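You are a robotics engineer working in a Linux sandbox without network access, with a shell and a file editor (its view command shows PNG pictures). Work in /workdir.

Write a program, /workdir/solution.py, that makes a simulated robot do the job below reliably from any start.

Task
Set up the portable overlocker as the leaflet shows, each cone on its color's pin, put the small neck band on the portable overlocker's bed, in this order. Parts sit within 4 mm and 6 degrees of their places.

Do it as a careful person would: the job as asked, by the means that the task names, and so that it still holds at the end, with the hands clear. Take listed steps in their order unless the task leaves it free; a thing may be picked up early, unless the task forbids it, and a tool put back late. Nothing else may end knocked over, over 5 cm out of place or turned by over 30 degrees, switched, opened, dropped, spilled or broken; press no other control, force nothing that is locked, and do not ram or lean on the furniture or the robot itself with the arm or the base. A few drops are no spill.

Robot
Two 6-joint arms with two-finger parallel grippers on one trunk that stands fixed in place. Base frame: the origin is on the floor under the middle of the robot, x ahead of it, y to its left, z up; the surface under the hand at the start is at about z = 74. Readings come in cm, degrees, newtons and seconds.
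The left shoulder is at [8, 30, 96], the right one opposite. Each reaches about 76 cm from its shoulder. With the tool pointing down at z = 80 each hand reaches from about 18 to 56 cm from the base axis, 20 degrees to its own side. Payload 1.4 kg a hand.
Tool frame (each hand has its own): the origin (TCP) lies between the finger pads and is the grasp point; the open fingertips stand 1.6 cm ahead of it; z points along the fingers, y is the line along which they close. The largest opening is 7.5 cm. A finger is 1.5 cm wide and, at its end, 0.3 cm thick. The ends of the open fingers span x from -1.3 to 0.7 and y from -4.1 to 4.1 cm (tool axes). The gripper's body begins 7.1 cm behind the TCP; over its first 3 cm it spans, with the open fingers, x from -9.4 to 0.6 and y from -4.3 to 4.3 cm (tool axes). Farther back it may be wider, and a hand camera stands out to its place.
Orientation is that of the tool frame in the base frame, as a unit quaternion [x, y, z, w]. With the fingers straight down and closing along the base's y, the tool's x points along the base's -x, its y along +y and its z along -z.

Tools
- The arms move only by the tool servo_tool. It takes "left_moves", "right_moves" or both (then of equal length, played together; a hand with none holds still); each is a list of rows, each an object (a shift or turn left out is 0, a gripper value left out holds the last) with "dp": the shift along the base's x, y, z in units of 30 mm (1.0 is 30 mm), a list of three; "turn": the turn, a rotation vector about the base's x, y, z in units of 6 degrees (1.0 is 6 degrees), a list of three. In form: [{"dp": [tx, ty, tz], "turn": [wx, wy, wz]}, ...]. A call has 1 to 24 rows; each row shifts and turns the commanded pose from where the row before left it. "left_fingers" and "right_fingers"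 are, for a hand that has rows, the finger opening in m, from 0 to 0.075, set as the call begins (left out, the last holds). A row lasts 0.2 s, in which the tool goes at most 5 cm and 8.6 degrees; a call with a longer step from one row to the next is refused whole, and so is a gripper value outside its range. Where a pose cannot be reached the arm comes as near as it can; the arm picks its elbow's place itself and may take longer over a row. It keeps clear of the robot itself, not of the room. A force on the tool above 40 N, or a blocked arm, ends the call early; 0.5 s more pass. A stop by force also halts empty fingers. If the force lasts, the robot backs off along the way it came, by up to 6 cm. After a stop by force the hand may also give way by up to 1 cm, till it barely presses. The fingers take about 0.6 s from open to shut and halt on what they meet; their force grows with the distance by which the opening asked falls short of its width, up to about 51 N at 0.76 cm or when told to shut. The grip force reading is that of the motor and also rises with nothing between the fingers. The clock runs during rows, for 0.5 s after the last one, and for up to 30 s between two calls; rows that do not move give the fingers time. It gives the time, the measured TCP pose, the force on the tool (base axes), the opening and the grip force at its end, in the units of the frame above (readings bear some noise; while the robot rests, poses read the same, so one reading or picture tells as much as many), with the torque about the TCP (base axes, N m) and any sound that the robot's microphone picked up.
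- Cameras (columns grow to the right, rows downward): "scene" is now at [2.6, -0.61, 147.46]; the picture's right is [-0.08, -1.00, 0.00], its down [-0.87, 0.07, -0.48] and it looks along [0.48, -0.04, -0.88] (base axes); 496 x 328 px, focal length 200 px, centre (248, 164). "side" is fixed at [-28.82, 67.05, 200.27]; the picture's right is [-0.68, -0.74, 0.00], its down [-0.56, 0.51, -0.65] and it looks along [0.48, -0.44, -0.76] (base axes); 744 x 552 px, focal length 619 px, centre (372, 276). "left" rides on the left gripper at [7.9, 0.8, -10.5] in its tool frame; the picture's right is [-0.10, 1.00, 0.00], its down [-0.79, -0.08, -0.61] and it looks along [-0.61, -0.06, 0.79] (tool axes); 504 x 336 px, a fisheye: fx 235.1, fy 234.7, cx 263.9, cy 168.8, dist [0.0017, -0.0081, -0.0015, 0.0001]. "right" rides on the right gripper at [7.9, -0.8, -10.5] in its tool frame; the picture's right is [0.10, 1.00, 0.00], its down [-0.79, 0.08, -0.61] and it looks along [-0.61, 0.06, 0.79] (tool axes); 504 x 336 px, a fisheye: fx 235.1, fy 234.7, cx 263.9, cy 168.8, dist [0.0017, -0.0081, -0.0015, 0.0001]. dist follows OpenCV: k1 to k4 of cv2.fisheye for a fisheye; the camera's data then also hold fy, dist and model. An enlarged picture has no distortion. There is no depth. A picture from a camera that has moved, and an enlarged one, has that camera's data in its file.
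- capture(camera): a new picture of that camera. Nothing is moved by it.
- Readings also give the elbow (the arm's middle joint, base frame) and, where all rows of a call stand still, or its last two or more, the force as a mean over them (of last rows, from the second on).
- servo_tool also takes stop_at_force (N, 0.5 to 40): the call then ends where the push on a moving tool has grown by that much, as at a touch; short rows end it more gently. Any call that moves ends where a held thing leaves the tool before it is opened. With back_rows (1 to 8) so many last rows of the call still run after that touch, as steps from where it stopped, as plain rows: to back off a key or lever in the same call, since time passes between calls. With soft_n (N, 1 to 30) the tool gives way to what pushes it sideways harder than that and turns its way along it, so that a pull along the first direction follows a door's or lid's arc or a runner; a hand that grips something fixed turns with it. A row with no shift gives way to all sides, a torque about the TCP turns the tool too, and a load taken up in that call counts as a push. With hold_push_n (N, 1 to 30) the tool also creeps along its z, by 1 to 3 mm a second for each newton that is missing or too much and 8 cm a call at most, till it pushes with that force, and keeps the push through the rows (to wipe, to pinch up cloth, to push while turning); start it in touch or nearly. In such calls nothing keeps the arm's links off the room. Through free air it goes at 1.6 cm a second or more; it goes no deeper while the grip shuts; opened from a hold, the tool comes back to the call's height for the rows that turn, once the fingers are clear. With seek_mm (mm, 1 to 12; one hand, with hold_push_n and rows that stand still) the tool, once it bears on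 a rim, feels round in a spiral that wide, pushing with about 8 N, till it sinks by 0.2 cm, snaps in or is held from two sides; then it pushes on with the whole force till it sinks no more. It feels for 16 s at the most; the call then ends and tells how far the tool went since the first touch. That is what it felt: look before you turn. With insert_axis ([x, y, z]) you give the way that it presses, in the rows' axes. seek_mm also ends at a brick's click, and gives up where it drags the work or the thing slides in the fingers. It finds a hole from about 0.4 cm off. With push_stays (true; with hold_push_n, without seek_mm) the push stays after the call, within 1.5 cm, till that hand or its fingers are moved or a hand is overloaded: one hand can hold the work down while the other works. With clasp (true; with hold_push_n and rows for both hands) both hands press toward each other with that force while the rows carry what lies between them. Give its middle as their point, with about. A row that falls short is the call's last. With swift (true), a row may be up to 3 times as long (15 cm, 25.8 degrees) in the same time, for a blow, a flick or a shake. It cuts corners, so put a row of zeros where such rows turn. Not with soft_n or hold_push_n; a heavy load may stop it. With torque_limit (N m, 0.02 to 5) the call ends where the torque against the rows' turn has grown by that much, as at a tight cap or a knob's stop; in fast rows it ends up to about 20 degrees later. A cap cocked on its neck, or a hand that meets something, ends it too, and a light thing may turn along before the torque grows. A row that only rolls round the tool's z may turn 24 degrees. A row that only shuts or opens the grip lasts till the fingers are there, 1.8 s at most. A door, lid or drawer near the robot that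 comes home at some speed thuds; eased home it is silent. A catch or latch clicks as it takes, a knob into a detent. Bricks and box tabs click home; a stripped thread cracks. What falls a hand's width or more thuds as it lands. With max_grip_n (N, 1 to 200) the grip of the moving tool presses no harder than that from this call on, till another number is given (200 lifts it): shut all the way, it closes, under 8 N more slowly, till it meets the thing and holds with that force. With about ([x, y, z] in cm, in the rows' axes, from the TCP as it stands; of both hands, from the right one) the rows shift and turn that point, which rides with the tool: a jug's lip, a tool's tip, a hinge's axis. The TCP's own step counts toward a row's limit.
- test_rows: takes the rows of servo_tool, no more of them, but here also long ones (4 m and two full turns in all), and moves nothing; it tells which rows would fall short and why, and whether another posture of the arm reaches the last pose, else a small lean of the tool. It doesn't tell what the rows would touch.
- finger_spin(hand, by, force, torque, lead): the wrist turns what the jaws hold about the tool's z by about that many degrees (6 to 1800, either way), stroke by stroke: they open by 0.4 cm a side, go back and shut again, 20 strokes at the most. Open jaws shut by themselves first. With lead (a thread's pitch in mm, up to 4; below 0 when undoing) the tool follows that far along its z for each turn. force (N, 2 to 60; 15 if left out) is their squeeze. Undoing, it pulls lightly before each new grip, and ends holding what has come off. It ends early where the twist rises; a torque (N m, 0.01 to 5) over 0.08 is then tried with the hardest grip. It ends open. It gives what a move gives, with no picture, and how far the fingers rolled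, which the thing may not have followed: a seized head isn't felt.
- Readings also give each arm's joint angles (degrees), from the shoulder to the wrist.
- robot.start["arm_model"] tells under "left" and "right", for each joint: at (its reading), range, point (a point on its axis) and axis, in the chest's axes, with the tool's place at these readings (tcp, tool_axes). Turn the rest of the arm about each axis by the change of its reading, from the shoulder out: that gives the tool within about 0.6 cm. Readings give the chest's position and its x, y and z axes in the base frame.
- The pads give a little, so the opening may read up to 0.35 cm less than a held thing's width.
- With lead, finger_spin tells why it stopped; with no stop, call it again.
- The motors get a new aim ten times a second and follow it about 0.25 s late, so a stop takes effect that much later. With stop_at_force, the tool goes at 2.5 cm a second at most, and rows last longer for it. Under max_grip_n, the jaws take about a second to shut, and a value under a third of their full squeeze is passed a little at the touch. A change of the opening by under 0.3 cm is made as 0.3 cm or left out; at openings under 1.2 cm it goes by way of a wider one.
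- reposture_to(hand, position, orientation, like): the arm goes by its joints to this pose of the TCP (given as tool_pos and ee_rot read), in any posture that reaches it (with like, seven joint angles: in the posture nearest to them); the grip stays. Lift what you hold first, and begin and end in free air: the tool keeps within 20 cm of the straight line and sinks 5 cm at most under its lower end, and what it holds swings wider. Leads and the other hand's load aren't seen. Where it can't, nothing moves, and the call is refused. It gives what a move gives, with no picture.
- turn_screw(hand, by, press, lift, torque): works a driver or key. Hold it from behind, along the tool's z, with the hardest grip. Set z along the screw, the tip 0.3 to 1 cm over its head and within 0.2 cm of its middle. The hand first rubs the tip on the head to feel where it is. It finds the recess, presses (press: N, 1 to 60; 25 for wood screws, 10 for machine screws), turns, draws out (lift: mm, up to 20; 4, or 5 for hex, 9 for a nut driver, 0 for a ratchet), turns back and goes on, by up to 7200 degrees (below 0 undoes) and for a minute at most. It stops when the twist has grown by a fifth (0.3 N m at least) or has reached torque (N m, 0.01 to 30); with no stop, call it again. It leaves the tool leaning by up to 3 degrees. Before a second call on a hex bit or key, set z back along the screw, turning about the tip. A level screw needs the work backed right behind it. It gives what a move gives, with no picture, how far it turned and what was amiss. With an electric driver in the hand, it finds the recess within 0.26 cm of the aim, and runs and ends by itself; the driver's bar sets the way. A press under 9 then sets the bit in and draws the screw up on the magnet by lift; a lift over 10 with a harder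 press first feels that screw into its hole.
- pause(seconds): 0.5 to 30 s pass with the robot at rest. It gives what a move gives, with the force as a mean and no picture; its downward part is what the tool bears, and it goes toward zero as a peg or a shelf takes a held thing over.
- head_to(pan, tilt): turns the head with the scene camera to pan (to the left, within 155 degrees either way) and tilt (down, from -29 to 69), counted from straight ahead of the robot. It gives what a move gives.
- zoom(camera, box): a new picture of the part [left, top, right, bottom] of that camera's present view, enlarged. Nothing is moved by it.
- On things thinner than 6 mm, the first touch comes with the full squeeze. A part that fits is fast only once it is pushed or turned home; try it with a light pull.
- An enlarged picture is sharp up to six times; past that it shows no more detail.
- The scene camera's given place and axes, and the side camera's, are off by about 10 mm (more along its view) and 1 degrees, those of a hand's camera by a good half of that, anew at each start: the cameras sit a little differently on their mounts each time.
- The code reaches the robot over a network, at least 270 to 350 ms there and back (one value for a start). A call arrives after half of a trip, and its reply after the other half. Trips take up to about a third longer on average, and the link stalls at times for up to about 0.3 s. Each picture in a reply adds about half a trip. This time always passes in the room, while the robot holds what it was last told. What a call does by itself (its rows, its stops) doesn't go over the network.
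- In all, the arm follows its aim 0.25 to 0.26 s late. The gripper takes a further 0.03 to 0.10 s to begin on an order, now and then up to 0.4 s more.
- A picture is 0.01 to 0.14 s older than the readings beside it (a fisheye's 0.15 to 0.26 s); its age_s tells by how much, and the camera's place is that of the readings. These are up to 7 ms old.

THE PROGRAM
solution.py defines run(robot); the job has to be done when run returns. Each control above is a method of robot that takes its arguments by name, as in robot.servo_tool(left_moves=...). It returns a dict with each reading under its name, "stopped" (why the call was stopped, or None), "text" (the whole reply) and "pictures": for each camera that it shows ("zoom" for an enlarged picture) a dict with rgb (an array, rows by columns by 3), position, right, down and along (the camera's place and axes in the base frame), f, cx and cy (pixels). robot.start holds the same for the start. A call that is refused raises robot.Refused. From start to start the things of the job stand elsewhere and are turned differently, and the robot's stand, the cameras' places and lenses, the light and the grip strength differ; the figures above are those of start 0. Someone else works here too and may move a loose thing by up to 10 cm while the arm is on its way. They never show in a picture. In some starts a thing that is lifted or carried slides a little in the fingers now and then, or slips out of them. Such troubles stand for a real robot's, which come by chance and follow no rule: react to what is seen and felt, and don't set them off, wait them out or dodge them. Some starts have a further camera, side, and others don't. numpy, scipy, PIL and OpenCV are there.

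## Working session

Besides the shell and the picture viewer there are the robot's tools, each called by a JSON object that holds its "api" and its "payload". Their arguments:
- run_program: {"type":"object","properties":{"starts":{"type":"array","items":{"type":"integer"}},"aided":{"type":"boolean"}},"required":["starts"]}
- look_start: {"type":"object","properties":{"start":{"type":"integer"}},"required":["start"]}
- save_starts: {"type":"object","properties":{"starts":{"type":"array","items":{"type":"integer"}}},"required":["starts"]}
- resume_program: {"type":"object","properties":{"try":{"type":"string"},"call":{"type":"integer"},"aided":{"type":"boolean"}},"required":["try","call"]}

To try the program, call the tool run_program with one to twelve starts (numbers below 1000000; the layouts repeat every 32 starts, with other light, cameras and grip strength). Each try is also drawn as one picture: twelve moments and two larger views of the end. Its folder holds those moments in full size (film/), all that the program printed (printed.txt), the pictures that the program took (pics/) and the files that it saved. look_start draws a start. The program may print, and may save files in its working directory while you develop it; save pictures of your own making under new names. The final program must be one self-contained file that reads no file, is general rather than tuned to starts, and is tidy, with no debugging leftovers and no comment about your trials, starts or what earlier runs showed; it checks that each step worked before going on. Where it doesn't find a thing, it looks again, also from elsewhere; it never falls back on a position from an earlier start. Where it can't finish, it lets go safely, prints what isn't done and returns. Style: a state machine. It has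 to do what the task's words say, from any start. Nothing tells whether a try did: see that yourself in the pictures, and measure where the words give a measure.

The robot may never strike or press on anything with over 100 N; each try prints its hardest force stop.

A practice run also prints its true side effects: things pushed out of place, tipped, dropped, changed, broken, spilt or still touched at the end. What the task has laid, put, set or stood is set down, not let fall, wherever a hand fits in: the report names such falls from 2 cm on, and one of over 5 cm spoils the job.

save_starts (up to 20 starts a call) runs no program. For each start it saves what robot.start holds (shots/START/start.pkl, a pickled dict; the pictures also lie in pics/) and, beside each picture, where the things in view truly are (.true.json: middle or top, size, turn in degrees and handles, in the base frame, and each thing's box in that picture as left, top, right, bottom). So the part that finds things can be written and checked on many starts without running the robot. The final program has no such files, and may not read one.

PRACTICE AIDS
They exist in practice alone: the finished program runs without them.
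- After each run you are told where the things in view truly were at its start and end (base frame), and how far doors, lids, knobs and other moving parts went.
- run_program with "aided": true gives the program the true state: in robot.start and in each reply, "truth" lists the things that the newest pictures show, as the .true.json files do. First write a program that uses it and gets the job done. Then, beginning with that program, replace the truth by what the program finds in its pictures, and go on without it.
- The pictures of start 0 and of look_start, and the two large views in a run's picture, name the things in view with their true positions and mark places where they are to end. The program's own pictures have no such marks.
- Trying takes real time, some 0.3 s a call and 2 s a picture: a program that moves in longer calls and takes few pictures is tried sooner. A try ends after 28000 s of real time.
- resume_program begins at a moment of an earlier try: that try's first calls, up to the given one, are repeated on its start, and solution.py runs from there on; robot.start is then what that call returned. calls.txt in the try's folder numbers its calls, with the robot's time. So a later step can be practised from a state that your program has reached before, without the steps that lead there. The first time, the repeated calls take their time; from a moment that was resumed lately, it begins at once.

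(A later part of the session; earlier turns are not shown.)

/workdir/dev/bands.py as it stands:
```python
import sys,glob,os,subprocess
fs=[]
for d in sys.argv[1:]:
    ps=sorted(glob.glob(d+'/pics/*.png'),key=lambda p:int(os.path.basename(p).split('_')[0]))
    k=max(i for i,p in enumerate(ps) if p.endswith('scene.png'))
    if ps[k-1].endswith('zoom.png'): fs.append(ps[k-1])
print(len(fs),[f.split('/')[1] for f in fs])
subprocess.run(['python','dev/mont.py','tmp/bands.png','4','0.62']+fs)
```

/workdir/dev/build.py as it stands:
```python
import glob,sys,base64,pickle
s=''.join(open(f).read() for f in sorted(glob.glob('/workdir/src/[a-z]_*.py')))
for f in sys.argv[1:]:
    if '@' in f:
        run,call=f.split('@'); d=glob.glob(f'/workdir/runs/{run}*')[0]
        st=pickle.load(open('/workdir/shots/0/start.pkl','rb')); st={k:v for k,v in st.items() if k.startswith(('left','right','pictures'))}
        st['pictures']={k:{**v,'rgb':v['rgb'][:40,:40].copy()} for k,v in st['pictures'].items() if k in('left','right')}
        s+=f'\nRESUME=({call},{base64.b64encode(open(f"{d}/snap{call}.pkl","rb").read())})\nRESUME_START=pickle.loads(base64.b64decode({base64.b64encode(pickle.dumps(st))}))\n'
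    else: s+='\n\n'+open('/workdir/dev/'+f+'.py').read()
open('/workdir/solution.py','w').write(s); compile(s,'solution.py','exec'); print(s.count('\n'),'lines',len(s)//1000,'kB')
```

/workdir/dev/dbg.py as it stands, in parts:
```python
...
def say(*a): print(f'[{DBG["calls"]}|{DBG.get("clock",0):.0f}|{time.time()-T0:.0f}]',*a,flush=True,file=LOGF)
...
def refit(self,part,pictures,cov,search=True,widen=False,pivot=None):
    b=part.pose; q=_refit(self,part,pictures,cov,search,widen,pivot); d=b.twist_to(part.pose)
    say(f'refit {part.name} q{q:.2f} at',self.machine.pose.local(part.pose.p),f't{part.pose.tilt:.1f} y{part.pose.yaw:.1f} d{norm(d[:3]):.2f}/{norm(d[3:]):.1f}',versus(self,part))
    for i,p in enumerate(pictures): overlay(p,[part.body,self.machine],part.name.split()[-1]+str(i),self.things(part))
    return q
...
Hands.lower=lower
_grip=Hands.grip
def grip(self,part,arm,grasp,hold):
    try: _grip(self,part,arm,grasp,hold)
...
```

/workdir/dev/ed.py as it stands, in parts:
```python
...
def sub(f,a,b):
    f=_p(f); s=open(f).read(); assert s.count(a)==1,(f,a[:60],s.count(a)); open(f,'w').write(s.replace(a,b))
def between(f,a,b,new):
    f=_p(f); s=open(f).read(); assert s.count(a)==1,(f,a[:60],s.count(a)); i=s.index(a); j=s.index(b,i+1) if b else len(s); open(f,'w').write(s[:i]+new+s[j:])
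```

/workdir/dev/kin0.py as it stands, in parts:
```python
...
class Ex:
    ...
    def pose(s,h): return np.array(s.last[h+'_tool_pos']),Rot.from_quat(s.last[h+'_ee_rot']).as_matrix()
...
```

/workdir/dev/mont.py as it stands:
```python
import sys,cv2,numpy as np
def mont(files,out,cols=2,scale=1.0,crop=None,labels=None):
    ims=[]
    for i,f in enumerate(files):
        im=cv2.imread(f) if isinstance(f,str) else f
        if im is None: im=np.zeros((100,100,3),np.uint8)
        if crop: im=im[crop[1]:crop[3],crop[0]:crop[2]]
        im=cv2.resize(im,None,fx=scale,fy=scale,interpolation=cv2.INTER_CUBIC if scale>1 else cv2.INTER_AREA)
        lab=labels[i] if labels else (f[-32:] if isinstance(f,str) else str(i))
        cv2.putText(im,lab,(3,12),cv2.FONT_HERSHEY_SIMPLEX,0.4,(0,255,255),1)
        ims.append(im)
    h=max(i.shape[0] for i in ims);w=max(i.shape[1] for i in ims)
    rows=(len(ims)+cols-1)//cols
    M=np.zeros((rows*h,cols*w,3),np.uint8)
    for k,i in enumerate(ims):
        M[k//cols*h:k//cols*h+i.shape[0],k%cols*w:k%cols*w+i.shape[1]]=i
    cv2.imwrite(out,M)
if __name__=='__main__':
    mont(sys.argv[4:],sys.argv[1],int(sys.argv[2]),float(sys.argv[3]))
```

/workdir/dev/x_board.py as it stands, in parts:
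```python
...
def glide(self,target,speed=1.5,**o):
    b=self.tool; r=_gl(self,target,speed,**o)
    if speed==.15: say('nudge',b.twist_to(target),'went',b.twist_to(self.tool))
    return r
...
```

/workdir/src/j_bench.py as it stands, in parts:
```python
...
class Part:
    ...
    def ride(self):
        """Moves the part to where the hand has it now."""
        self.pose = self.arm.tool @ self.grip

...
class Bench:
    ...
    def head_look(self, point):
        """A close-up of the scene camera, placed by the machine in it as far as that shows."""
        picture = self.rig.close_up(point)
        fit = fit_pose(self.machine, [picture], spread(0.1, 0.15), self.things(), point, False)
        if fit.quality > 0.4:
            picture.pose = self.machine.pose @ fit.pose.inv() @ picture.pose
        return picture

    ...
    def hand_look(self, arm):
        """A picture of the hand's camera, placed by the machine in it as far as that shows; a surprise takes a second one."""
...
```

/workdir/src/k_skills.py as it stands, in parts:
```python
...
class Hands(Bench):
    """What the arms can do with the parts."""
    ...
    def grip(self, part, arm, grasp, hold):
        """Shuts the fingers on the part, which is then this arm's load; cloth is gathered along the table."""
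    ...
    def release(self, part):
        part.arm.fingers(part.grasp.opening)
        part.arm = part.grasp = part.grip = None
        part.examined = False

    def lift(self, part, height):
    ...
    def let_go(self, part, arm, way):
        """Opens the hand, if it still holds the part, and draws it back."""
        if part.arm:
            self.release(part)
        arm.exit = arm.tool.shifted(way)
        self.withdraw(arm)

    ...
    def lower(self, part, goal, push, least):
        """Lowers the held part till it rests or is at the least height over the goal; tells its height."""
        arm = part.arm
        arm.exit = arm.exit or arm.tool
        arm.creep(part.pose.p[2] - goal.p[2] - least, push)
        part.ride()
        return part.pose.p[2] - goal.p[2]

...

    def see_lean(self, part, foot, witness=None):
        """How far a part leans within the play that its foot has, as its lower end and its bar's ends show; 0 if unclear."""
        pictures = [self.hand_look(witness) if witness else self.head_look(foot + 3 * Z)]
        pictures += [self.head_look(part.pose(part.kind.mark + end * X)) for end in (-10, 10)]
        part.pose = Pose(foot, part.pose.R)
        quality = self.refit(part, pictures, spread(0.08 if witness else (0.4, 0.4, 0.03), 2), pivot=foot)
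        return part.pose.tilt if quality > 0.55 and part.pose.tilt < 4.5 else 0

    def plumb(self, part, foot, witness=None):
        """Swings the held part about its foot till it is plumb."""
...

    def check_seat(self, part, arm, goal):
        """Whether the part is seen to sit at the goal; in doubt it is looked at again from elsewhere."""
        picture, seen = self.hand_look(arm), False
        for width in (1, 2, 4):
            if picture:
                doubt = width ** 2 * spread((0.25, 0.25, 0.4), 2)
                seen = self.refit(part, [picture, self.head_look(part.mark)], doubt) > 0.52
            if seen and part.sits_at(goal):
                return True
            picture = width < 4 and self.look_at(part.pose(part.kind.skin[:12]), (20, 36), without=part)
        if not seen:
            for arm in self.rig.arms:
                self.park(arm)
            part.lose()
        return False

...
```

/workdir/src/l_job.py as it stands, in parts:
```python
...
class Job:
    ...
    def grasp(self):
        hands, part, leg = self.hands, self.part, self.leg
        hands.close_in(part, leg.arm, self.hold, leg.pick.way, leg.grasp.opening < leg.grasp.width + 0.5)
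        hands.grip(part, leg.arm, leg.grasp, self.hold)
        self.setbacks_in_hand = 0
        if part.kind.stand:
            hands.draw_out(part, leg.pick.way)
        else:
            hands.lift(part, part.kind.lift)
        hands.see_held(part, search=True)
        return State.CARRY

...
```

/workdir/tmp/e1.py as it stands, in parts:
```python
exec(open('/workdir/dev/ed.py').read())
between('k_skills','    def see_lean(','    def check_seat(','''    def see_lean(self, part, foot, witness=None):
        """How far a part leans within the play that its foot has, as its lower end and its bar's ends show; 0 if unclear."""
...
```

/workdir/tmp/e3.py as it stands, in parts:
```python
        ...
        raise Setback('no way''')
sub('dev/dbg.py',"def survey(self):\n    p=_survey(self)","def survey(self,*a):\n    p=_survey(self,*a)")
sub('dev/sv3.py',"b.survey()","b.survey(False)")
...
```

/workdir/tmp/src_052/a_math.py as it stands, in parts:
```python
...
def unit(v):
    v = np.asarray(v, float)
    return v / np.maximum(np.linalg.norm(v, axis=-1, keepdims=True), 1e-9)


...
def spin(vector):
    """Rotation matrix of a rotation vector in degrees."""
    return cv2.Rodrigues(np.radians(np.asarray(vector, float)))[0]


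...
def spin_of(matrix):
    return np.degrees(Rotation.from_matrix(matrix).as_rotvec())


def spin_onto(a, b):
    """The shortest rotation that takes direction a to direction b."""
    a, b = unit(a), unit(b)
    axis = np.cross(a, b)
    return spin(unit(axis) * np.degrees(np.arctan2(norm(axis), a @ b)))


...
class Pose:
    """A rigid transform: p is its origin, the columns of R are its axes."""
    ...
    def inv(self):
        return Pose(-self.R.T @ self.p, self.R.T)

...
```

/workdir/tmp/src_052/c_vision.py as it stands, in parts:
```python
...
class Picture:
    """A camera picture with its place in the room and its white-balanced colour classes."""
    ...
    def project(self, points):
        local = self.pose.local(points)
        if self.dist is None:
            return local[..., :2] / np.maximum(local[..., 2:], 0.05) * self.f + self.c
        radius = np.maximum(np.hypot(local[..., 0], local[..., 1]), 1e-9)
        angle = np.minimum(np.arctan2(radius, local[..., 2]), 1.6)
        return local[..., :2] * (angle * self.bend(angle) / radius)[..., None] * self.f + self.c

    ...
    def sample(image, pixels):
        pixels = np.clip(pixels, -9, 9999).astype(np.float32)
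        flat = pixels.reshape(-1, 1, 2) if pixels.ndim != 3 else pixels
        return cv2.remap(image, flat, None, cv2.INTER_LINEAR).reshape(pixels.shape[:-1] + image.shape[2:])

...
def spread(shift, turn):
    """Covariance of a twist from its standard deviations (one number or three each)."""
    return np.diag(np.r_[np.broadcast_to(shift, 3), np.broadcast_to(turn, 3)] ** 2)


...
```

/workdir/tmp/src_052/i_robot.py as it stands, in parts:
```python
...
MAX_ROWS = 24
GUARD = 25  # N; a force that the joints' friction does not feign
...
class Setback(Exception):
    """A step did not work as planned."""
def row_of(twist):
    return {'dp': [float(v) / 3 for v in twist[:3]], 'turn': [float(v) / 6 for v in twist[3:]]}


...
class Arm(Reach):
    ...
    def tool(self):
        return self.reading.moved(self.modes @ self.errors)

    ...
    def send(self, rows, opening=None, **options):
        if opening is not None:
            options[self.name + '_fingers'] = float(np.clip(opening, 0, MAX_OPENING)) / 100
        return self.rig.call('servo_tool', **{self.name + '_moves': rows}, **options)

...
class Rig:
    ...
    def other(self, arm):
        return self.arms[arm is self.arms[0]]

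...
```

{"api": "resume_program", "payload": {"try": "057_start127", "call": 496, "aided": true}}

```text
start 127: the program ran to its end; ended at 1244 s after 183 calls; force stops 0; side effects: ps tree is still touched; picture: runs/061_start127/film.png
truly, at the start (base frame, cm): cone holder middle [32.6, 28.0, 76.5], turned 90.0 degrees; thread cone middle [60.1, 19.0, 80.4], turned -146.0 degrees; cone holder middle [32.6, 19.4, 76.5], turned 90.0 degrees; thread cone middle [49.2, 30.3, 80.4], turned 104.0 degrees; cone holder middle [39.6, 28.0, 76.5], turned 90.0 degrees; thread cone middle [56.6, 28.1, 80.4], turned 90.0 degrees; cone holder middle [39.6, 19.4, 76.5], turned 90.0 degrees; thread cone middle [47.6, 19.1, 80.4], turned 90.0 degrees; thread tree middle [56.4, -47.2, 89.0], turned -5.0 degrees; bed extension middle [58.7, -32.6, 78.4], turned -95.0 degrees; trim catcher middle [56.9, -40.5, 76.8], turned -5.0 degrees; small neck band middle [36.5, -34.3, 74.2], its own corners [[33.0, -42.2, 74.1], [39.6, -42.3, 74.1], [39.9, -42.2, 74.2], [33.3, -42.2, 74.3]], 55% lying open; portable overlocker's bed top [36.7, -8.3, 83.5], turned 0.0 degrees; cone board middle [45.1, 23.6, 75.1], turned -90.0 degrees; grey cardigan middle [59.5, 45.9, 76.8], its own corners (two of the hem, then the upper outer ends) [[60.3, 53.3, 74.3], [66.5, 38.0, 74.3], [59.4, 40.4, 74.5], [53.8, 46.1, 74.2]], the middle of its top edge [65.3, 48.6, 74.2], 16% lying open; orange shorts middle [57.5, -59.5, 78.2], its own corners (two of the hem, then the upper outer ends) [[52.7, -56.7, 74.1], [56.1, -65.1, 74.1], [61.3, -61.9, 74.4], [61.2, -57.0, 74.1]], the middle of its top edge [64.9, -57.5, 74.2], 19% lying open
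truly, at the end (base frame, cm): cone holder middle [35.6, 8.7, 79.2], turned 70.0 degrees; thread cone middle [35.5, 8.5, 83.5], turned -171.0 degrees; cone holder middle [42.5, 8.6, 79.2], turned 94.0 degrees; thread cone middle [42.5, 8.6, 83.5], turned 69.0 degrees; cone holder middle [60.0, 8.7, 79.2], turned 69.0 degrees; thread cone middle [53.0, 8.4, 83.5], turned 70.0 degrees; cone holder middle [52.9, 8.6, 79.2], turned 80.0 degrees; thread cone middle [60.1, 8.6, 83.5], turned 86.0 degrees; thread tree middle [56.5, -47.5, 89.0], turned -4.0 degrees; bed extension middle [34.5, -8.3, 79.8], turned 0.0 degrees; trim catcher middle [57.4, -21.1, 77.2], turned 0.0 degrees; small neck band middle [36.5, -34.3, 74.2], its own corners [[33.0, -42.2, 74.1], [39.6, -42.3, 74.1], [39.9, -42.2, 74.2], [33.3, -42.2, 74.3]], 55% lying open; portable overlocker's bed top [36.7, -8.3, 83.5], turned 0.0 degrees; fittings board middle [56.9, -39.8, 76.0], turned -94.0 degrees; orange shorts middle [57.5, -59.5, 78.2], its own corners (two of the hem, then the upper outer ends) [[52.7, -56.7, 74.1], [56.1, -65.1, 74.1], [61.3, -61.9, 74.4], [61.2, -57.0, 74.1]], the middle of its top edge [64.9, -57.5, 74.2], 19% lying open; overlocker leaflet middle [86.3, -25.4, 87.3], turned -91.0 degrees
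real 244s, cpu 10s, 679 calls, 194 MB
```

```bash
cd /workdir; cut -c1-200 runs/061_start127/log.txt | cut -d']' -f2-
```

```text
 == PLAN thread tree 1.6 right w1.45 [ 57.64 -46.58  74.62] 1.0(t75 h45) 0.6(t76 h50) final  
 == APPROACH thread tree
 refit thread tree q0.90 at [  8.9  -56.2    1.02] t1.4 y-4.1 d0.43/1.5 err [0.16 0.04 0.22] true tilt 2 yaw -5.0
 == GRASP thread tree
 refit thread tree q0.89 at [  8.83 -56.19   1.06] t1.8 y-4.4 d0.09/0.4 err [0.16 0.01 0.26] true tilt 2 yaw -5.0
 grip 1.41 of 1.45
 lean before [ 1.76  0.02 57.27] ([57.0, -39.5, 76.0], 0, -95.0) [([56.8, -47.5, 89.0], 2)]
 righted ([57.0, -39.5, 76.0], 0, -95.0) [([56.4, -47.5, 89.0], 1)]
 TRIAL [0. 0.] plain free rose 1.5 ([57.0, -39.5, 76.0], 0, -95.0) [([56.4, -47.5, 89.0], 0)] -> ([57.0, -39.5, 76.0], 0, -95.0)
 TRIAL [0. 0.] cone free rose 1.2 ([57.0, -39.5, 76.0], 0, -95.0) [([56.3, -47.5, 89.0], 0)] -> ([56.8, -39.6, 76.0], 0, -95.0)
 TRIAL [0. 0.] bar free rose 1.6 ([56.8, -39.6, 76.0], 0, -95.0) [([56.3, -47.5, 89.0], 1)] -> ([56.9, -39.8, 76.0], 0, -95.0)
 TRIAL [0. 0.] eight free rose 1.5 ([56.9, -39.8, 76.0], 0, -95.0) [([56.4, -47.6, 89.0], 1)] -> ([56.8, -39.7, 76.0], 0, -95.0)
 TRIAL [0. 0.] bar+ free rose 1.4 ([56.8, -39.7, 76.0], 0, -95.0) [([56.3, -47.5, 89.0], 1)] -> ([56.6, -39.7, 76.0], 0, -95.0)
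 TRIAL [2.5 0. ] plain UP rose 1.1 ([57.0, -39.7, 76.0], 0, -94.0) [([57.1, -47.4, 89.0], 3)] -> ([56.9, -39.8, 76.6], 2, -94.0)
 TRIAL [2.5 0. ] cone free rose 1.6 ([57.0, -39.8, 76.1], 1, -94.0) [([57.1, -47.6, 89.1], 3)] -> ([57.0, -39.7, 76.0], 0, -95.0)
 TRIAL [2.5 0. ] bar free rose 1.7 ([57.1, -39.7, 76.0], 0, -94.0) [([57.1, -47.6, 89.0], 3)] -> ([56.9, -39.9, 76.0], 0, -95.0)
 TRIAL [2.5 0. ] eight free rose 1.6 ([57.0, -39.9, 76.0], 0, -95.0) [([56.9, -47.6, 89.0], 3)] -> ([57.1, -39.5, 76.0], 0, -95.0)
 TRIAL [2.5 0. ] bar+ free rose 1.5 ([57.2, -39.5, 76.0], 0, -95.0) [([57.0, -47.6, 89.0], 2)] -> ([57.2, -39.5, 76.0], 0, -95.0)
 TRIAL [-2.5  0. ] plain free rose 1.4 ([57.2, -39.5, 76.0], 0, -95.0) [([56.0, -47.4, 89.0], 2)] -> ([56.9, -39.5, 76.0], 0, -96.0)
 TRIAL [-2.5  0. ] cone free rose 1.2 ([56.9, -39.5, 76.0], 0, -96.0) [([55.8, -47.3, 89.0], 1)] -> ([56.2, -39.7, 76.0], 0, -97.0)
 TRIAL [-2.5  0. ] bar free rose 1.7 ([56.6, -39.7, 76.0], 0, -96.0) [([55.8, -47.3, 89.0], 2)] -> ([56.5, -40.2, 76.0], 0, -95.0)
 TRIAL [-2.5  0. ] eight free rose 1.3 ([56.6, -40.2, 76.0], 0, -95.0) [([55.9, -47.6, 89.3], 3)] -> ([56.3, -39.7, 76.0], 0, -95.0)
 TRIAL [-2.5  0. ] bar+ free rose 1.5 ([56.4, -39.7, 76.0], 0, -95.0) [([55.8, -47.3, 89.0], 2)] -> ([56.3, -39.9, 76.0], 0, -94.0)
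 TRIAL [ 0.  -2.5] plain UP rose 1.1 ([56.5, -39.8, 76.0], 0, -94.0) [([56.4, -48.0, 89.0], 2)] -> ([56.4, -40.0, 76.4], 2, -94.0)
 TRIAL [ 0.  -2.5] cone free rose 1.5 ([56.6, -40.0, 76.0], 0, -94.0) [([56.5, -48.0, 89.2], 2)] -> ([56.7, -40.2, 76.0], 0, -94.0)
 TRIAL [ 0.  -2.5] bar free rose 1.6 ([56.7, -40.2, 76.0], 0, -94.0) [([56.6, -47.9, 89.0], 2)] -> ([56.4, -40.2, 76.0], 0, -95.0)
 TRIAL [ 0.  -2.5] eight free rose 1.5 ([56.4, -40.0, 76.0], 0, -94.0) [([56.3, -48.0, 89.1], 2)] -> ([56.4, -40.1, 76.0], 0, -95.0)
 TRIAL [ 0.  -2.5] bar+ free rose 1.4 ([56.5, -40.1, 76.0], 0, -95.0) [([56.4, -47.9, 89.1], 3)] -> ([56.7, -40.1, 76.0], 0, -95.0)
 TRIAL [ 2. -2.] plain UP rose 0.8 ([56.8, -40.1, 76.2], 1, -94.0) [([57.0, -47.9, 89.2], 4)] -> ([56.4, -40.0, 76.6], 3, -95.0)
 TRIAL [ 2. -2.] cone free rose 1.1 ([56.7, -40.2, 76.1], 1, -94.0) [([56.9, -47.9, 89.2], 4)] -> ([56.5, -40.0, 76.0], 0, -95.0)
 TRIAL [ 2. -2.] bar free rose 1.7 ([56.9, -40.1, 76.0], 0, -94.0) [([57.0, -48.0, 89.0], 3)] -> ([56.8, -40.2, 76.0], 0, -94.0)
 TRIAL [ 2. -2.] eight UP rose 1.1 ([56.8, -40.1, 76.1], 0, -94.0) [([56.9, -47.9, 89.1], 3)] -> ([56.4, -39.8, 76.6], 2, -95.0)
 TRIAL [ 2. -2.] bar+ free rose 1.7 ([56.9, -39.8, 76.0], 0, -94.0) [([57.0, -47.8, 89.0], 3)] -> ([56.9, -39.8, 76.0], 0, -94.0)
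```

```bash
cd /workdir; cat > /tmp/e.py <<'E'
exec(open('/workdir/dev/ed.py').read())
between('k_skills','    def see_lean(','    def check_seat(','''    def see_lean(self, part, foot, witness):
        """How far a part leans within the play that its foot has, as its lower end and its bar's ends show; 0 if unclear."""
        pictures = [self.hand_look(witness)] + [self.head_look(part.pose(part.kind.mark + end * X)) for end in (-10, 10)]
        part.pose = Pose(foot, part.pose.R)
        quality = self.refit(part, pictures, spread(0.08, 2), pivot=foot)
        return part.pose.tilt if quality > 0.55 and part.pose.tilt < 4.5 else 0

    @staticmethod
    def right_up(part, foot):
        """Swings the held part about its foot till it should be plumb."""
        righting = spin(1.1 * spin_of(spin_onto(part.pose.R[:, 2], Z)))
        part.arm.glide(Pose(foot, righting) @ Pose(-foot) @ part.arm.tool, 0.15, stop_at_force=GUARD / 2)
        part.ride()

    def stand_plumb(self, part, foot):
        """Lets go of a tall part with play in its seat so that it stays plumb; one that sinks aside is gripped again."""
        arm, witness, grasp, hold = part.arm, self.rig.other(part.arm), part.grasp, None
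        for _ in range(5):
            if hold:
                arm.glide(part.pose @ hold, 0.3, stop_at_force=GUARD / 2)
                self.grip(part, arm, grasp, hold)
            for _ in range(4):
                if self.see_lean(part, foot, witness) < 0.35:
                    break
                self.right_up(part, foot)
            hold = part.grip.inv()
            self.release(part)
            if self.see_lean(part, foot, witness) < 0.7:
                return

    def foot_is_bare(self, part):
        """Whether the scene camera shows a grey peg, and no wood, at the lower end of the held part."""
        picture = self.head_look(part.pose.p)
        across = unit(np.cross(part.pose.p - picture.pose.p, Z))
        points = part.pose.p + np.outer(np.linspace(0.8, 2.2, 8), Z) + np.linspace(-1.2, 1.2, 9)[:, None, None] * across
        tint = Picture.sample(picture.image, picture.project(points)) / self.rig.view.white
        return (np.ptp(tint, axis=2) < 0.3 * tint.max(2)).mean(1).max() >= 0.4

    def draw_out(self, part, way):
        """Rights a part in its stand and rocks it up out of that; a stand that clings to it is put down again."""
        arm, rocking = part.arm, np.diff(2.7 * np.sin(np.arange(MAX_ROWS + 1) * np.pi / 3))
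        self.right_up(part, part.pose.p)
        start = part.pose
        for _ in range(3):
            rows = [row_of(np.r_[0.085 * Z, turn * start.R[:, 1]]) for turn in rocking]
            arm.send(rows, about=(part.pose.p - arm.tool.p).tolist())
            part.ride()
            self.lift(part, start.p[2] + part.kind.lift - part.pose.p[2])
            if self.foot_is_bare(part) or self.lower(part, start, 3, -0.5) > 2.5:
                return
        self.let_go(part, arm, way)
        raise Setback('the %s sticks in its stand' % part.name)

''')
sub('l_job','''        if part.kind.stand:
            hands.draw_out''','''        if part.kind.stand and part.pose.tilt < 10:
            hands.draw_out''')
E
python /tmp/e.py; grep -n "def check_seat" -B6 -A2 src/k_skills.py; cat dev/ed.py
```

```text
283-            self.lift(part, start.p[2] + part.kind.lift - part.pose.p[2])
284-            if self.foot_is_bare(part) or self.lower(part, start, 3, -0.5) > 2.5:
285-                return
286-        self.let_go(part, arm, way)
287-        raise Setback('the %s sticks in its stand' % part.name)
288-
289:    def check_seat(self, part, arm, goal):
290-        """Whether the part is seen to sit at the goal; in doubt it is looked at again from elsewhere."""
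291-        picture, seen = self.hand_look(arm), False
def _p(f): return '/workdir/'+f if '/' in f else f'/workdir/src/{f}.py'
def sub(f,a,b):
    f=_p(f); s=open(f).read(); assert s.count(a)==1,(f,a[:60],s.count(a)); open(f,'w').write(s.replace(a,b))
def between(f,a,b,new):
    f=_p(f); s=open(f).read(); assert s.count(a)==1,(f,a[:60],s.count(a)); i=s.index(a); j=s.index(b,i+1) if b else len(s); open(f,'w').write(s[:i]+new+s[j:])
```

```bash
cd /workdir; cat > /tmp/e.py <<'E'
exec(open('/workdir/dev/ed.py').read())
sub('k_skills','''            if self.foot_is_bare(part) or self.lower(part, start, 3, -0.5) > 2.5:
                return
''','''            if self.foot_is_bare(part):
                return
            if self.lower(part, start, 3, -0.5) > 2.5:
                self.lift(part, 2.5)
                return
''')
sub('k_skills','''    def foot_is_bare(self, part):
        """Whether the scene camera shows a grey peg, and no wood, at the lower end of the held part."""''','''    def bare_share(self, part):
        """How much of the held part's grey peg the scene camera shows where its stand would cover it."""''')
sub('k_skills','''.mean(1).max() >= 0.4''','''.mean(1).max()''')
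sub('k_skills','''if self.foot_is_bare(part):''','''if self.bare_share(part) > 0.35:''')
sub('dev/dbg.py','''_grip=Hands.grip
''','''_bs=Hands.bare_share
def bare_share(self,part):
    r=_bs(self,part); say('BARE',round(float(r),2),[(t['centre'],t['tilt']) for t in DBG['truth'] or [] if 'fittings' in t['name']]); return r
Hands.bare_share=bare_share
_grip=Hands.grip
''')
E
python /tmp/e.py; python dev/build.py dbg; cat dev/sm
```

```text
2920 lines 149 kB
#!/bin/bash
# summary of runs: sm 030
for d in /workdir/runs/$1*/; do echo "## $(basename $d) $(tail -2 $d/printed.txt | tr '\n' ' ' | cut -c1-150)"; grep -E "SETBACK|left the tool|REFUSED|SOUND| via |yield" $d/log.txt | sed 's/  */ /g; s/; the commanded.*//; s/|[0-9]*|[0-9]*\]/]/' | cut -c1-130 | head -${2:-12}; done
```

{"api": "run_program", "payload": {"starts": [130,131,132,133,140,144], "aided": true}}

```text
start 130: the program ran to its end; ended at 1023 s after 592 calls; force stops 0; side effects: none; picture: runs/062_start130/film.png
truly, at the start (base frame, cm): cone holder middle [27.3, 33.0, 76.5], turned 89.0 degrees; thread cone middle [59.0, 32.9, 79.6], turned -93.0 degrees; cone holder middle [27.2, 24.4, 76.5], turned 89.0 degrees; thread cone middle [42.3, 33.0, 80.4], turned 89.0 degrees; cone holder middle [29.0, 41.8, 75.7], turned -55.0 degrees; thread cone middle [59.5, 24.5, 79.6], turned 59.0 degrees; cone holder middle [34.2, 24.3, 76.5], turned 89.0 degrees; thread cone middle [42.2, 24.0, 80.4], turned 89.0 degrees; thread tree middle [50.9, -40.9, 89.0], turned -2.0 degrees; bed extension middle [51.3, -25.9, 78.4], turned -92.0 degrees; trim catcher middle [51.1, -34.1, 76.8], turned -2.0 degrees; small neck band middle [31.5, -29.3, 74.2], its own corners [[28.0,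 -37.2, 74.1], [34.6, -37.3, 74.1], [34.9, -37.2, 74.2], [28.3, -37.2, 74.3]], 55% lying open; portable overlocker's bed top [31.7, -3.3, 83.5], turned 0.0 degrees; cone board middle [39.8, 28.5, 75.1], turned -91.0 degrees; fittings board middle [51.1, -33.1, 76.0], turned -92.0 degrees; grey cardigan middle [54.5, 50.9, 76.8], its own corners (two of the hem, then the upper outer ends) [[55.3, 58.3, 74.3], [61.5, 43.0, 74.3], [54.4, 45.4, 74.5], [48.8, 51.1, 74.2]], the middle of its top edge [60.3, 53.6, 74.2], 16% lying open
truly, at the end (base frame, cm): cone holder middle [37.5, 13.7, 79.2], turned 58.0 degrees; thread cone middle [30.6, 13.6, 83.5], turned -128.0 degrees; cone holder middle [30.6, 13.7, 79.2], turned 80.0 degrees; thread cone middle [37.7, 13.6, 83.5], turned 54.0 degrees; cone holder middle [48.0, 13.6, 79.2], turned -81.0 degrees; thread cone middle [48.1, 13.6, 83.5], turned 39.0 degrees; cone holder middle [54.9, 13.6, 79.2], turned 80.0 degrees; thread cone middle [55.1, 13.5, 83.5], turned 80.0 degrees; thread tree middle [42.7, 13.7, 91.7], turned 0.0 degrees; bed extension middle [29.5, -3.3, 79.8], turned 0.0 degrees; trim catcher middle [52.4, -16.2, 77.2], turned -180.0 degrees; small neck band middle [33.4, -2.1, 84.0], its own corners [[35.0, 6.0, 83.6], [28.6, 4.7, 83.7], [30.3, 5.5, 83.7], [36.8, 5.9, 83.6]], 57% lying open; portable overlocker's bed top [31.7, -3.3, 83.5], turned 0.0 degrees
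all done
real 888s, cpu 131s, 592 calls, 424 MB

start 131: the program ran to its end; ended at 1156 s after 642 calls; force stops 0; side effects: none; picture: runs/062_start131/film.png
truly, at the start (base frame, cm): cone holder middle [32.5, 27.8, 76.5], turned 90.0 degrees; thread cone middle [56.5, 19.0, 80.4], turned 90.0 degrees; cone holder middle [32.5, 19.2, 76.5], turned 90.0 degrees; thread cone middle [47.5, 28.0, 80.4], turned 90.0 degrees; cone holder middle [30.5, 36.6, 75.7], turned 58.0 degrees; thread cone middle [64.8, 18.4, 79.6], turned 161.0 degrees; cone holder middle [39.5, 19.2, 76.5], turned 90.0 degrees; thread cone middle [47.5, 19.0, 80.4], turned 90.0 degrees; thread tree middle [58.9, -46.6, 89.0], turned 9.0 degrees; bed extension middle [56.5, -31.9, 78.4], turned -81.0 degrees; trim catcher middle [57.8, -40.0, 76.8], turned 9.0 degrees; small neck band middle [36.5, -34.3, 74.2], its own corners [[33.0, -42.2, 74.1], [39.6, -42.3, 74.1], [39.9, -42.2, 74.2], [33.3, -42.2, 74.3]], 55% lying open; portable overlocker's bed top [36.7, -8.3, 83.5], turned 0.0 degrees; cone board middle [45.0, 23.5, 75.1], turned -90.0 degrees; fittings board middle [57.7, -39.0, 76.0], turned -81.0 degrees; grey cardigan middle [59.5, 45.9, 76.8], its own corners (two of the hem, then the upper outer ends) [[60.3, 53.3, 74.3], [66.5, 38.0, 74.3], [59.4, 40.4, 74.5], [53.8, 46.1, 74.2]], the middle of its top edge [65.3, 48.6, 74.2], 16% lying open
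truly, at the end (base frame, cm): cone holder middle [53.0, 8.7, 79.2], turned 69.0 degrees; thread cone middle [35.6, 8.6, 83.5], turned 65.0 degrees; cone holder middle [42.5, 8.7, 79.2], turned 87.0 degrees; thread cone middle [42.6, 8.6, 83.5], turned 60.0 degrees; cone holder middle [35.6, 8.7, 79.2], turned 17.0 degrees; thread cone middle [53.1, 8.8, 83.5], turned 152.0 degrees; cone holder middle [60.0, 8.7, 79.2], turned 99.0 degrees; thread cone middle [60.1, 8.7, 83.5], turned 80.0 degrees; thread tree middle [47.8, 8.7, 91.7], turned 0.0 degrees; bed extension middle [34.6, -8.4, 79.8], turned 0.0 degrees; trim catcher middle [57.4, -21.1, 77.2], turned 0.0 degrees; small neck band middle [35.0, -8.7, 84.2], its own corners [[36.6, -0.4, 83.6], [30.0, -1.2, 83.5], [35.0, -0.9, 83.9], [41.1, -2.5, 83.6]], 62% lying open; portable overlocker's bed top [36.7, -8.3, 83.5], turned 0.0 degrees
setback: the green cone is not where it was
setback: the green cone is not where it was
setback: the green cone is not in the hand as it was
setback: the green cone is not in the hand as it was
all done
real 956s, cpu 153s, 642 calls, 420 MB

start 132: the program ran to its end; ended at 1094 s after 601 calls; force stops 0; side effects: none; picture: runs/062_start132/film.png
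truly, at the start (base frame, cm): cone holder middle [22.5, 17.8, 76.5], turned 90.0 degrees; thread cone middle [55.5, 18.6, 79.6], turned 91.0 degrees; cone holder middle [22.5, 9.2, 76.5], turned 90.0 degrees; thread cone middle [38.6, 17.6, 80.4], turned -33.0 degrees; cone holder middle [30.5, 23.1, 76.2], turned 5.0 degrees; thread cone middle [46.5, 18.0, 80.4], turned 90.0 degrees; cone holder middle [29.5, 9.2, 76.5], turned 90.0 degrees; thread cone middle [37.5, 9.0, 80.4], turned 90.0 degrees; thread tree middle [45.9, -55.3, 89.0], turned -3.0 degrees; bed extension middle [46.8, -40.4, 78.4], turned -93.0 degrees; trim catcher middle [49.9, -48.2, 76.8], turned -10.0 degrees; small neck band middle [26.5, -44.3, 74.2], its own corners [[23.0, -52.2, 74.1], [29.6, -52.3, 74.1], [29.9, -52.2, 74.2], [23.3, -52.2, 74.3]], 55% lying open; portable overlocker's bed top [26.7, -18.3, 83.5], turned 0.0 degrees; grey cardigan middle [49.5, 35.9, 76.8], its own corners (two of the hem, then the upper outer ends) [[50.3, 43.3, 74.3], [56.5, 28.0, 74.3], [49.4, 30.4, 74.5], [43.8, 36.1, 74.2]], the middle of its top edge [55.3, 38.6, 74.2], 16% lying open; fittings board middle [46.4, -47.6, 76.0], turned -93.0 degrees; cone board middle [35.0, 13.5, 75.1], turned -90.0 degrees
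truly, at the end (base frame, cm): cone holder middle [25.5, -1.3, 79.2], turned 30.0 degrees; thread cone middle [25.7, -1.5, 83.5], turned 41.0 degrees; cone holder middle [32.6, -1.3, 79.2], turned 35.0 degrees; thread cone middle [32.6, -1.3, 83.5], turned -63.0 degrees; cone holder middle [50.0, -1.3, 79.2], turned -60.0 degrees; thread cone middle [42.9, -1.4, 83.5], turned 65.0 degrees; cone holder middle [43.0, -1.3, 79.2], turned -11.0 degrees; thread cone middle [50.2, -1.4, 83.5], turned 85.0 degrees; thread tree middle [37.8, -1.2, 91.7], turned 0.0 degrees; bed extension middle [24.7, -18.4, 79.8], turned 0.0 degrees; trim catcher middle [47.4, -31.2, 77.2], turned -180.0 degrees; small neck band middle [27.9, -17.9, 84.2], its own corners [[28.4, -10.0, 83.6], [22.1, -12.0, 83.6], [25.7, -10.3, 83.6], [32.0, -10.1, 83.6]], 58% lying open; portable overlocker's bed top [26.7, -18.3, 83.5], turned 0.0 degrees
all done
real 964s, cpu 164s, 601 calls, 416 MB

start 133: the program ran to its end; ended at 1218 s after 645 calls; force stops 0; side effects: none; picture: runs/062_start133/film.png
truly, at the start (base frame, cm): cone holder middle [22.2, 17.1, 76.5], turned 91.0 degrees; thread cone middle [46.4, 8.7, 80.4], turned 91.0 degrees; cone holder middle [22.4, 8.5, 76.5], turned 91.0 degrees; thread cone middle [34.5, 16.9, 80.4], turned 16.0 degrees; cone holder middle [35.7, 26.6, 75.7], turned -146.0 degrees; thread cone middle [50.0, 16.8, 80.4], turned 143.0 degrees; cone holder middle [29.4, 8.7, 76.5], turned 91.0 degrees; thread cone middle [37.4, 8.6, 80.4], turned 91.0 degrees; thread tree middle [46.0, -55.6, 89.0], turned 0.0 degrees; bed extension middle [45.9, -40.7, 78.4], turned -90.0 degrees; trim catcher middle [54.1, -48.4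, 76.8], turned -165.0 degrees; small neck band middle [26.5, -44.3, 74.2], its own corners [[23.0, -52.2, 74.1], [29.6, -52.3, 74.1], [29.9, -52.2, 74.2], [23.3, -52.2, 74.3]], 55% lying open; portable overlocker's bed top [26.7, -18.3, 83.5], turned 0.0 degrees; grey cardigan middle [49.5, 35.9, 76.8], its own corners (two of the hem, then the upper outer ends) [[50.3, 43.3, 74.3], [56.5, 28.0, 74.3], [49.4, 30.4, 74.5], [43.8, 36.1, 74.2]], the middle of its top edge [55.3, 38.6, 74.2], 16% lying open; cone board middle [34.8, 13.0, 75.1], turned -89.0 degrees; orange shorts middle [47.5, -69.5, 78.2], its own corners (two of the hem, then the upper outer ends) [[42.7, -66.7, 74.1], [46.1, -75.1, 74.1], [51.3, -71.9, 74.4], [51.2, -67.0, 74.1]], the middle of its top edge [54.9, -67.5, 74.2], 19% lying open
truly, at the end (base frame, cm): cone holder middle [25.5, -1.3, 79.2], turned 54.0 degrees; thread cone middle [25.8, -1.4, 83.5], turned 53.0 degrees; cone holder middle [32.6, -1.3, 79.2], turned 130.0 degrees; thread cone middle [32.5, -1.3, 83.5], turned -13.0 degrees; cone holder middle [50.0, -1.3, 79.2], turned -147.0 degrees; thread cone middle [43.0, -1.4, 83.5], turned 118.0 degrees; cone holder middle [43.0, -1.3, 79.2], turned -15.0 degrees; thread cone middle [50.1, -1.1, 83.5], turned 67.0 degrees; thread tree middle [37.7, -1.3, 91.7], turned -3.0 degrees; bed extension middle [24.5, -18.4, 79.8], turned 0.0 degrees; trim catcher middle [47.4, -31.2, 77.2], turned 0.0 degrees; small neck band middle [25.1, -18.3, 84.1], its own corners [[29.7, -11.6, 83.6], [23.3, -10.1, 83.6], [22.5, -10.5, 83.6], [28.8, -10.7, 83.9]], 52% lying open; portable overlocker's bed top [26.7, -18.3, 83.5], turned 0.0 degrees
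setback: the hand did not get to the cone holder
setback: out of reach of the right arm
all done
real 1046s, cpu 211s, 645 calls, 423 MB

start 140: the program ran to its end; ended at 1146 s after 605 calls; force stops 0; side effects: none; picture: runs/062_start140/film.png
truly, at the start (base frame, cm): cone holder middle [22.5, 37.8, 76.5], turned 90.0 degrees; thread cone middle [46.5, 29.0, 80.4], turned 90.0 degrees; cone holder middle [22.5, 29.2, 76.5], turned 90.0 degrees; thread cone middle [37.5, 38.0, 80.4], turned 90.0 degrees; cone holder middle [31.3, 46.1, 75.7], turned -119.0 degrees; thread cone middle [59.5, 37.3, 76.3], turned 108.0 degrees; cone holder middle [29.5, 29.2, 76.5], turned 90.0 degrees; thread cone middle [38.1, 30.4, 80.4], turned 84.0 degrees; thread tree middle [48.2, -35.8, 89.0], turned 4.0 degrees; bed extension middle [47.3, -20.9, 78.4], turned -86.0 degrees; trim catcher middle [47.8, -29.1, 76.8], turned 4.0 degrees; small neck band middle [26.5, -24.3, 74.2], its own corners [[23.0, -32.2, 74.1], [29.6, -32.3, 74.1], [29.9, -32.2, 74.2], [23.3, -32.2, 74.3]], 55% lying open; portable overlocker's bed top [51.5, -9.8, 83.5], turned 89.0 degrees; fittings board middle [47.7, -28.1, 76.0], turned -86.0 degrees; grey cardigan middle [49.5, 55.9, 76.8], its own corners (two of the hem, then the upper outer ends) [[50.3, 63.3, 74.3], [56.5, 48.0, 74.3], [49.4, 50.4, 74.5], [43.8, 56.1, 74.2]], the middle of its top edge [55.3, 58.6, 74.2], 16% lying open; cone board middle [35.0, 33.5, 75.1], turned -90.0 degrees
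truly, at the end (base frame, cm): cone holder middle [34.5, -10.8, 79.2], turned -29.0 degrees; thread cone middle [34.6, -10.8, 83.5], turned 39.0 degrees; cone holder middle [34.6, -3.8, 79.2], turned 8.0 degrees; thread cone middle [34.6, -3.7, 83.5], turned 24.0 degrees; cone holder middle [34.9, 13.7, 79.2], turned 170.0 degrees; thread cone middle [34.7, 6.5, 83.5], turned 17.0 degrees; cone holder middle [34.8, 6.7, 79.2], turned -10.0 degrees; thread cone middle [35.0, 13.6, 83.5], turned 48.0 degrees; thread tree middle [34.7, 1.5, 91.7], turned 89.0 degrees; bed extension middle [51.4, -12.0, 79.8], turned -91.0 degrees; trim catcher middle [64.6, 10.7, 77.2], turned -91.0 degrees; small neck band middle [51.2, -8.3, 84.2], its own corners [[44.2, -3.8, 83.6], [43.1, -10.3, 83.6], [43.6, -10.0, 83.8], [44.5, -3.4, 83.6]], 54% lying open; portable overlocker's bed top [51.5, -9.8, 83.5], turned 89.0 degrees
setback: no free way for the right arm
all done
real 975s, cpu 228s, 605 calls, 421 MB

start 144: the program ran to its end; ended at 1183 s after 688 calls; force stops 0; side effects: none; picture: runs/062_start144/film.png
truly, at the start (base frame, cm): cone holder middle [28.1, 33.5, 76.5], turned 89.0 degrees; thread cone middle [52.0, 24.3, 80.4], turned 89.0 degrees; cone holder middle [28.0, 24.9, 76.5], turned 89.0 degrees; thread cone middle [47.3, 35.5, 80.4], turned 49.0 degrees; cone holder middle [35.1, 38.1, 76.2], turned 60.0 degrees; thread cone middle [63.4, 39.0, 76.3], turned 128.0 degrees; cone holder middle [35.0, 24.8, 76.5], turned 89.0 degrees; thread cone middle [43.0, 24.5, 80.4], turned 89.0 degrees; thread tree middle [52.4, -41.4, 89.0], turned -2.0 degrees; bed extension middle [52.8, -26.5, 78.4], turned -92.0 degrees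; trim catcher middle [52.6, -34.7, 76.8], turned -2.0 degrees; small neck band middle [31.5, -29.3, 74.2], its own corners [[28.0, -37.2, 74.1], [34.6, -37.3, 74.1], [34.9, -37.2, 74.2], [28.3, -37.2, 74.3]], 55% lying open; portable overlocker's bed top [31.5, -1.8, 83.5], turned -1.0 degrees; cone board middle [40.5, 29.0, 75.1], turned -91.0 degrees; fittings board middle [52.6, -33.7, 76.0], turned -92.0 degrees; grey cardigan middle [54.5, 50.9, 76.8], its own corners (two of the hem, then the upper outer ends) [[55.3, 58.3, 74.3], [61.5, 43.0, 74.3], [54.4, 45.4, 74.5], [48.8, 51.1, 74.2]], the middle of its top edge [60.3, 53.6, 74.2], 16% lying open
truly, at the end (base frame, cm): cone holder middle [30.7, 15.2, 79.2], turned 28.0 degrees; thread cone middle [30.8, 15.2, 83.5], turned 70.0 degrees; cone holder middle [37.7, 15.1, 79.2], turned 99.0 degrees; thread cone middle [37.7, 15.1, 83.5], turned 17.0 degrees; cone holder middle [48.0, 14.9, 79.2], turned 11.0 degrees; thread cone middle [47.8, 15.0, 83.5], turned 34.0 degrees; cone holder middle [55.1, 14.7, 79.2], turned 74.0 degrees; thread cone middle [55.2, 14.5, 83.5], turned 84.0 degrees; thread tree middle [42.9, 15.0, 91.7], turned -1.0 degrees; bed extension middle [29.4, -1.8, 79.8], turned -1.0 degrees; trim catcher middle [52.0, -15.0, 77.2], turned 179.0 degrees; small neck band middle [30.3, -1.3, 84.1], its own corners [[34.2, 6.0, 83.6], [27.8, 6.4, 83.6], [29.2, 6.5, 83.7], [35.6, 5.2, 83.6]], 53% lying open; portable overlocker's bed top [31.5, -1.8, 83.5], turned -1.0 degrees
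all done
real 1028s, cpu 154s, 688 calls, 423 MB
```

```bash
cd /workdir; dev/sm 062; grep -h BARE runs/062*/log.txt; for d in runs/062*/; do echo $d; grep "refit thread tree" $d/log.txt | tail -n +7 | awk '{print $1,$5,$(NF-11),$(NF-10),$(NF-9),$(NF-2)}' | wc -l; done; python dev/bands.py runs/062*
```

```text
## 062_start130 all done real 888s, cpu 131s, 592 calls, 424 MB 
## 062_start131 all done real 956s, cpu 153s, 642 calls, 420 MB 
[104] == PLAN trim catcher 2.0 right w0.25 [ 57.23 -41.42 74.43] 0.3(t20 h9) 0.3(t20 h-30) via [ 34.67 -49.13 74. ] 150/0 
[349] !! SETBACK the green cone is not where it was
[363] !! SETBACK the green cone is not where it was
[382] !! SETBACK the green cone is not in the hand as it was
[384] !! SETBACK the green cone is not in the hand as it was
[504] == PLAN thread tree 3.1 right w1.4 [ 57.81 -48.01 74.93] 0.2(t50 h8) 0.2(t50 h30) via [27. -8. 82.8] 30/0 air 
## 062_start132 all done real 964s, cpu 164s, 601 calls, 416 MB 
[453] == PLAN thread tree 2.7 right w1.4 [ 44.82 -57.01 74.68] 0.3(t40 h-5) 0.7(t40 h60) via [27. 4. 82.8] 60/0 air 
## 062_start133 all done real 1046s, cpu 211s, 645 calls, 423 MB 
[284] !! SETBACK the hand did not get to the cone holder
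[351] !! SETBACK out of reach of the right arm
[353] == PLAN blue cone 1.5 right w4.5 [38.5 9.16 77.57] None 0.2(t19 h-60) via [ 33.22 -64.6 74.01] 0/0 
## 062_start140 all done real 975s, cpu 228s, 605 calls, 421 MB 
[88] == PLAN trim catcher 7.0 right w0.25 [ 49.25 -28.82 74.36] 0.3(t11 h1) 0.4(t10 h120) via [25.64 -7.32 74. ] 120/0 
[111] !! SETBACK no free way for the right arm
[360] == PLAN green cone 5.1 left w4.95 [54. 37.35 77.24] 0.2(t14 h3) 0.3(t15 h120) via [30.45 49.81 76.98] -150/96 
## 062_start144 all done real 1028s, cpu 154s, 688 calls, 423 MB 
[378] == PLAN green cone 5.2 left w5.3 [56.88 36.73 77.25] 0.2(t26 h55) 0.4(t24 h120) via [31.52 45.37 76.98] -150/96 
[464|833|645] BARE 1.0 [([51.1, -33.2, 76.0], 0)]
[516|951|690] BARE 1.0 [([56.4, -39.2, 76.0], 0)]
[464|867|661] BARE 1.0 [([46.4, -47.6, 76.0], 0)]
[525|1017|801] BARE 1.0 [([45.6, -48.1, 76.0], 0)]
[517|1006|825] BARE 1.0 [([47.7, -28.1, 76.0], 0)]
[537|968|740] BARE 1.0 [([52.6, -33.8, 76.0], 0)]
runs/062_start130/
8
runs/062_start131/
9
runs/062_start132/
12
runs/062_start133/
10
runs/062_start140/
4
runs/062_start144/
13
6 ['062_start130', '062_start131', '062_start132', '062_start133', '062_start140', '062_start144']
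```

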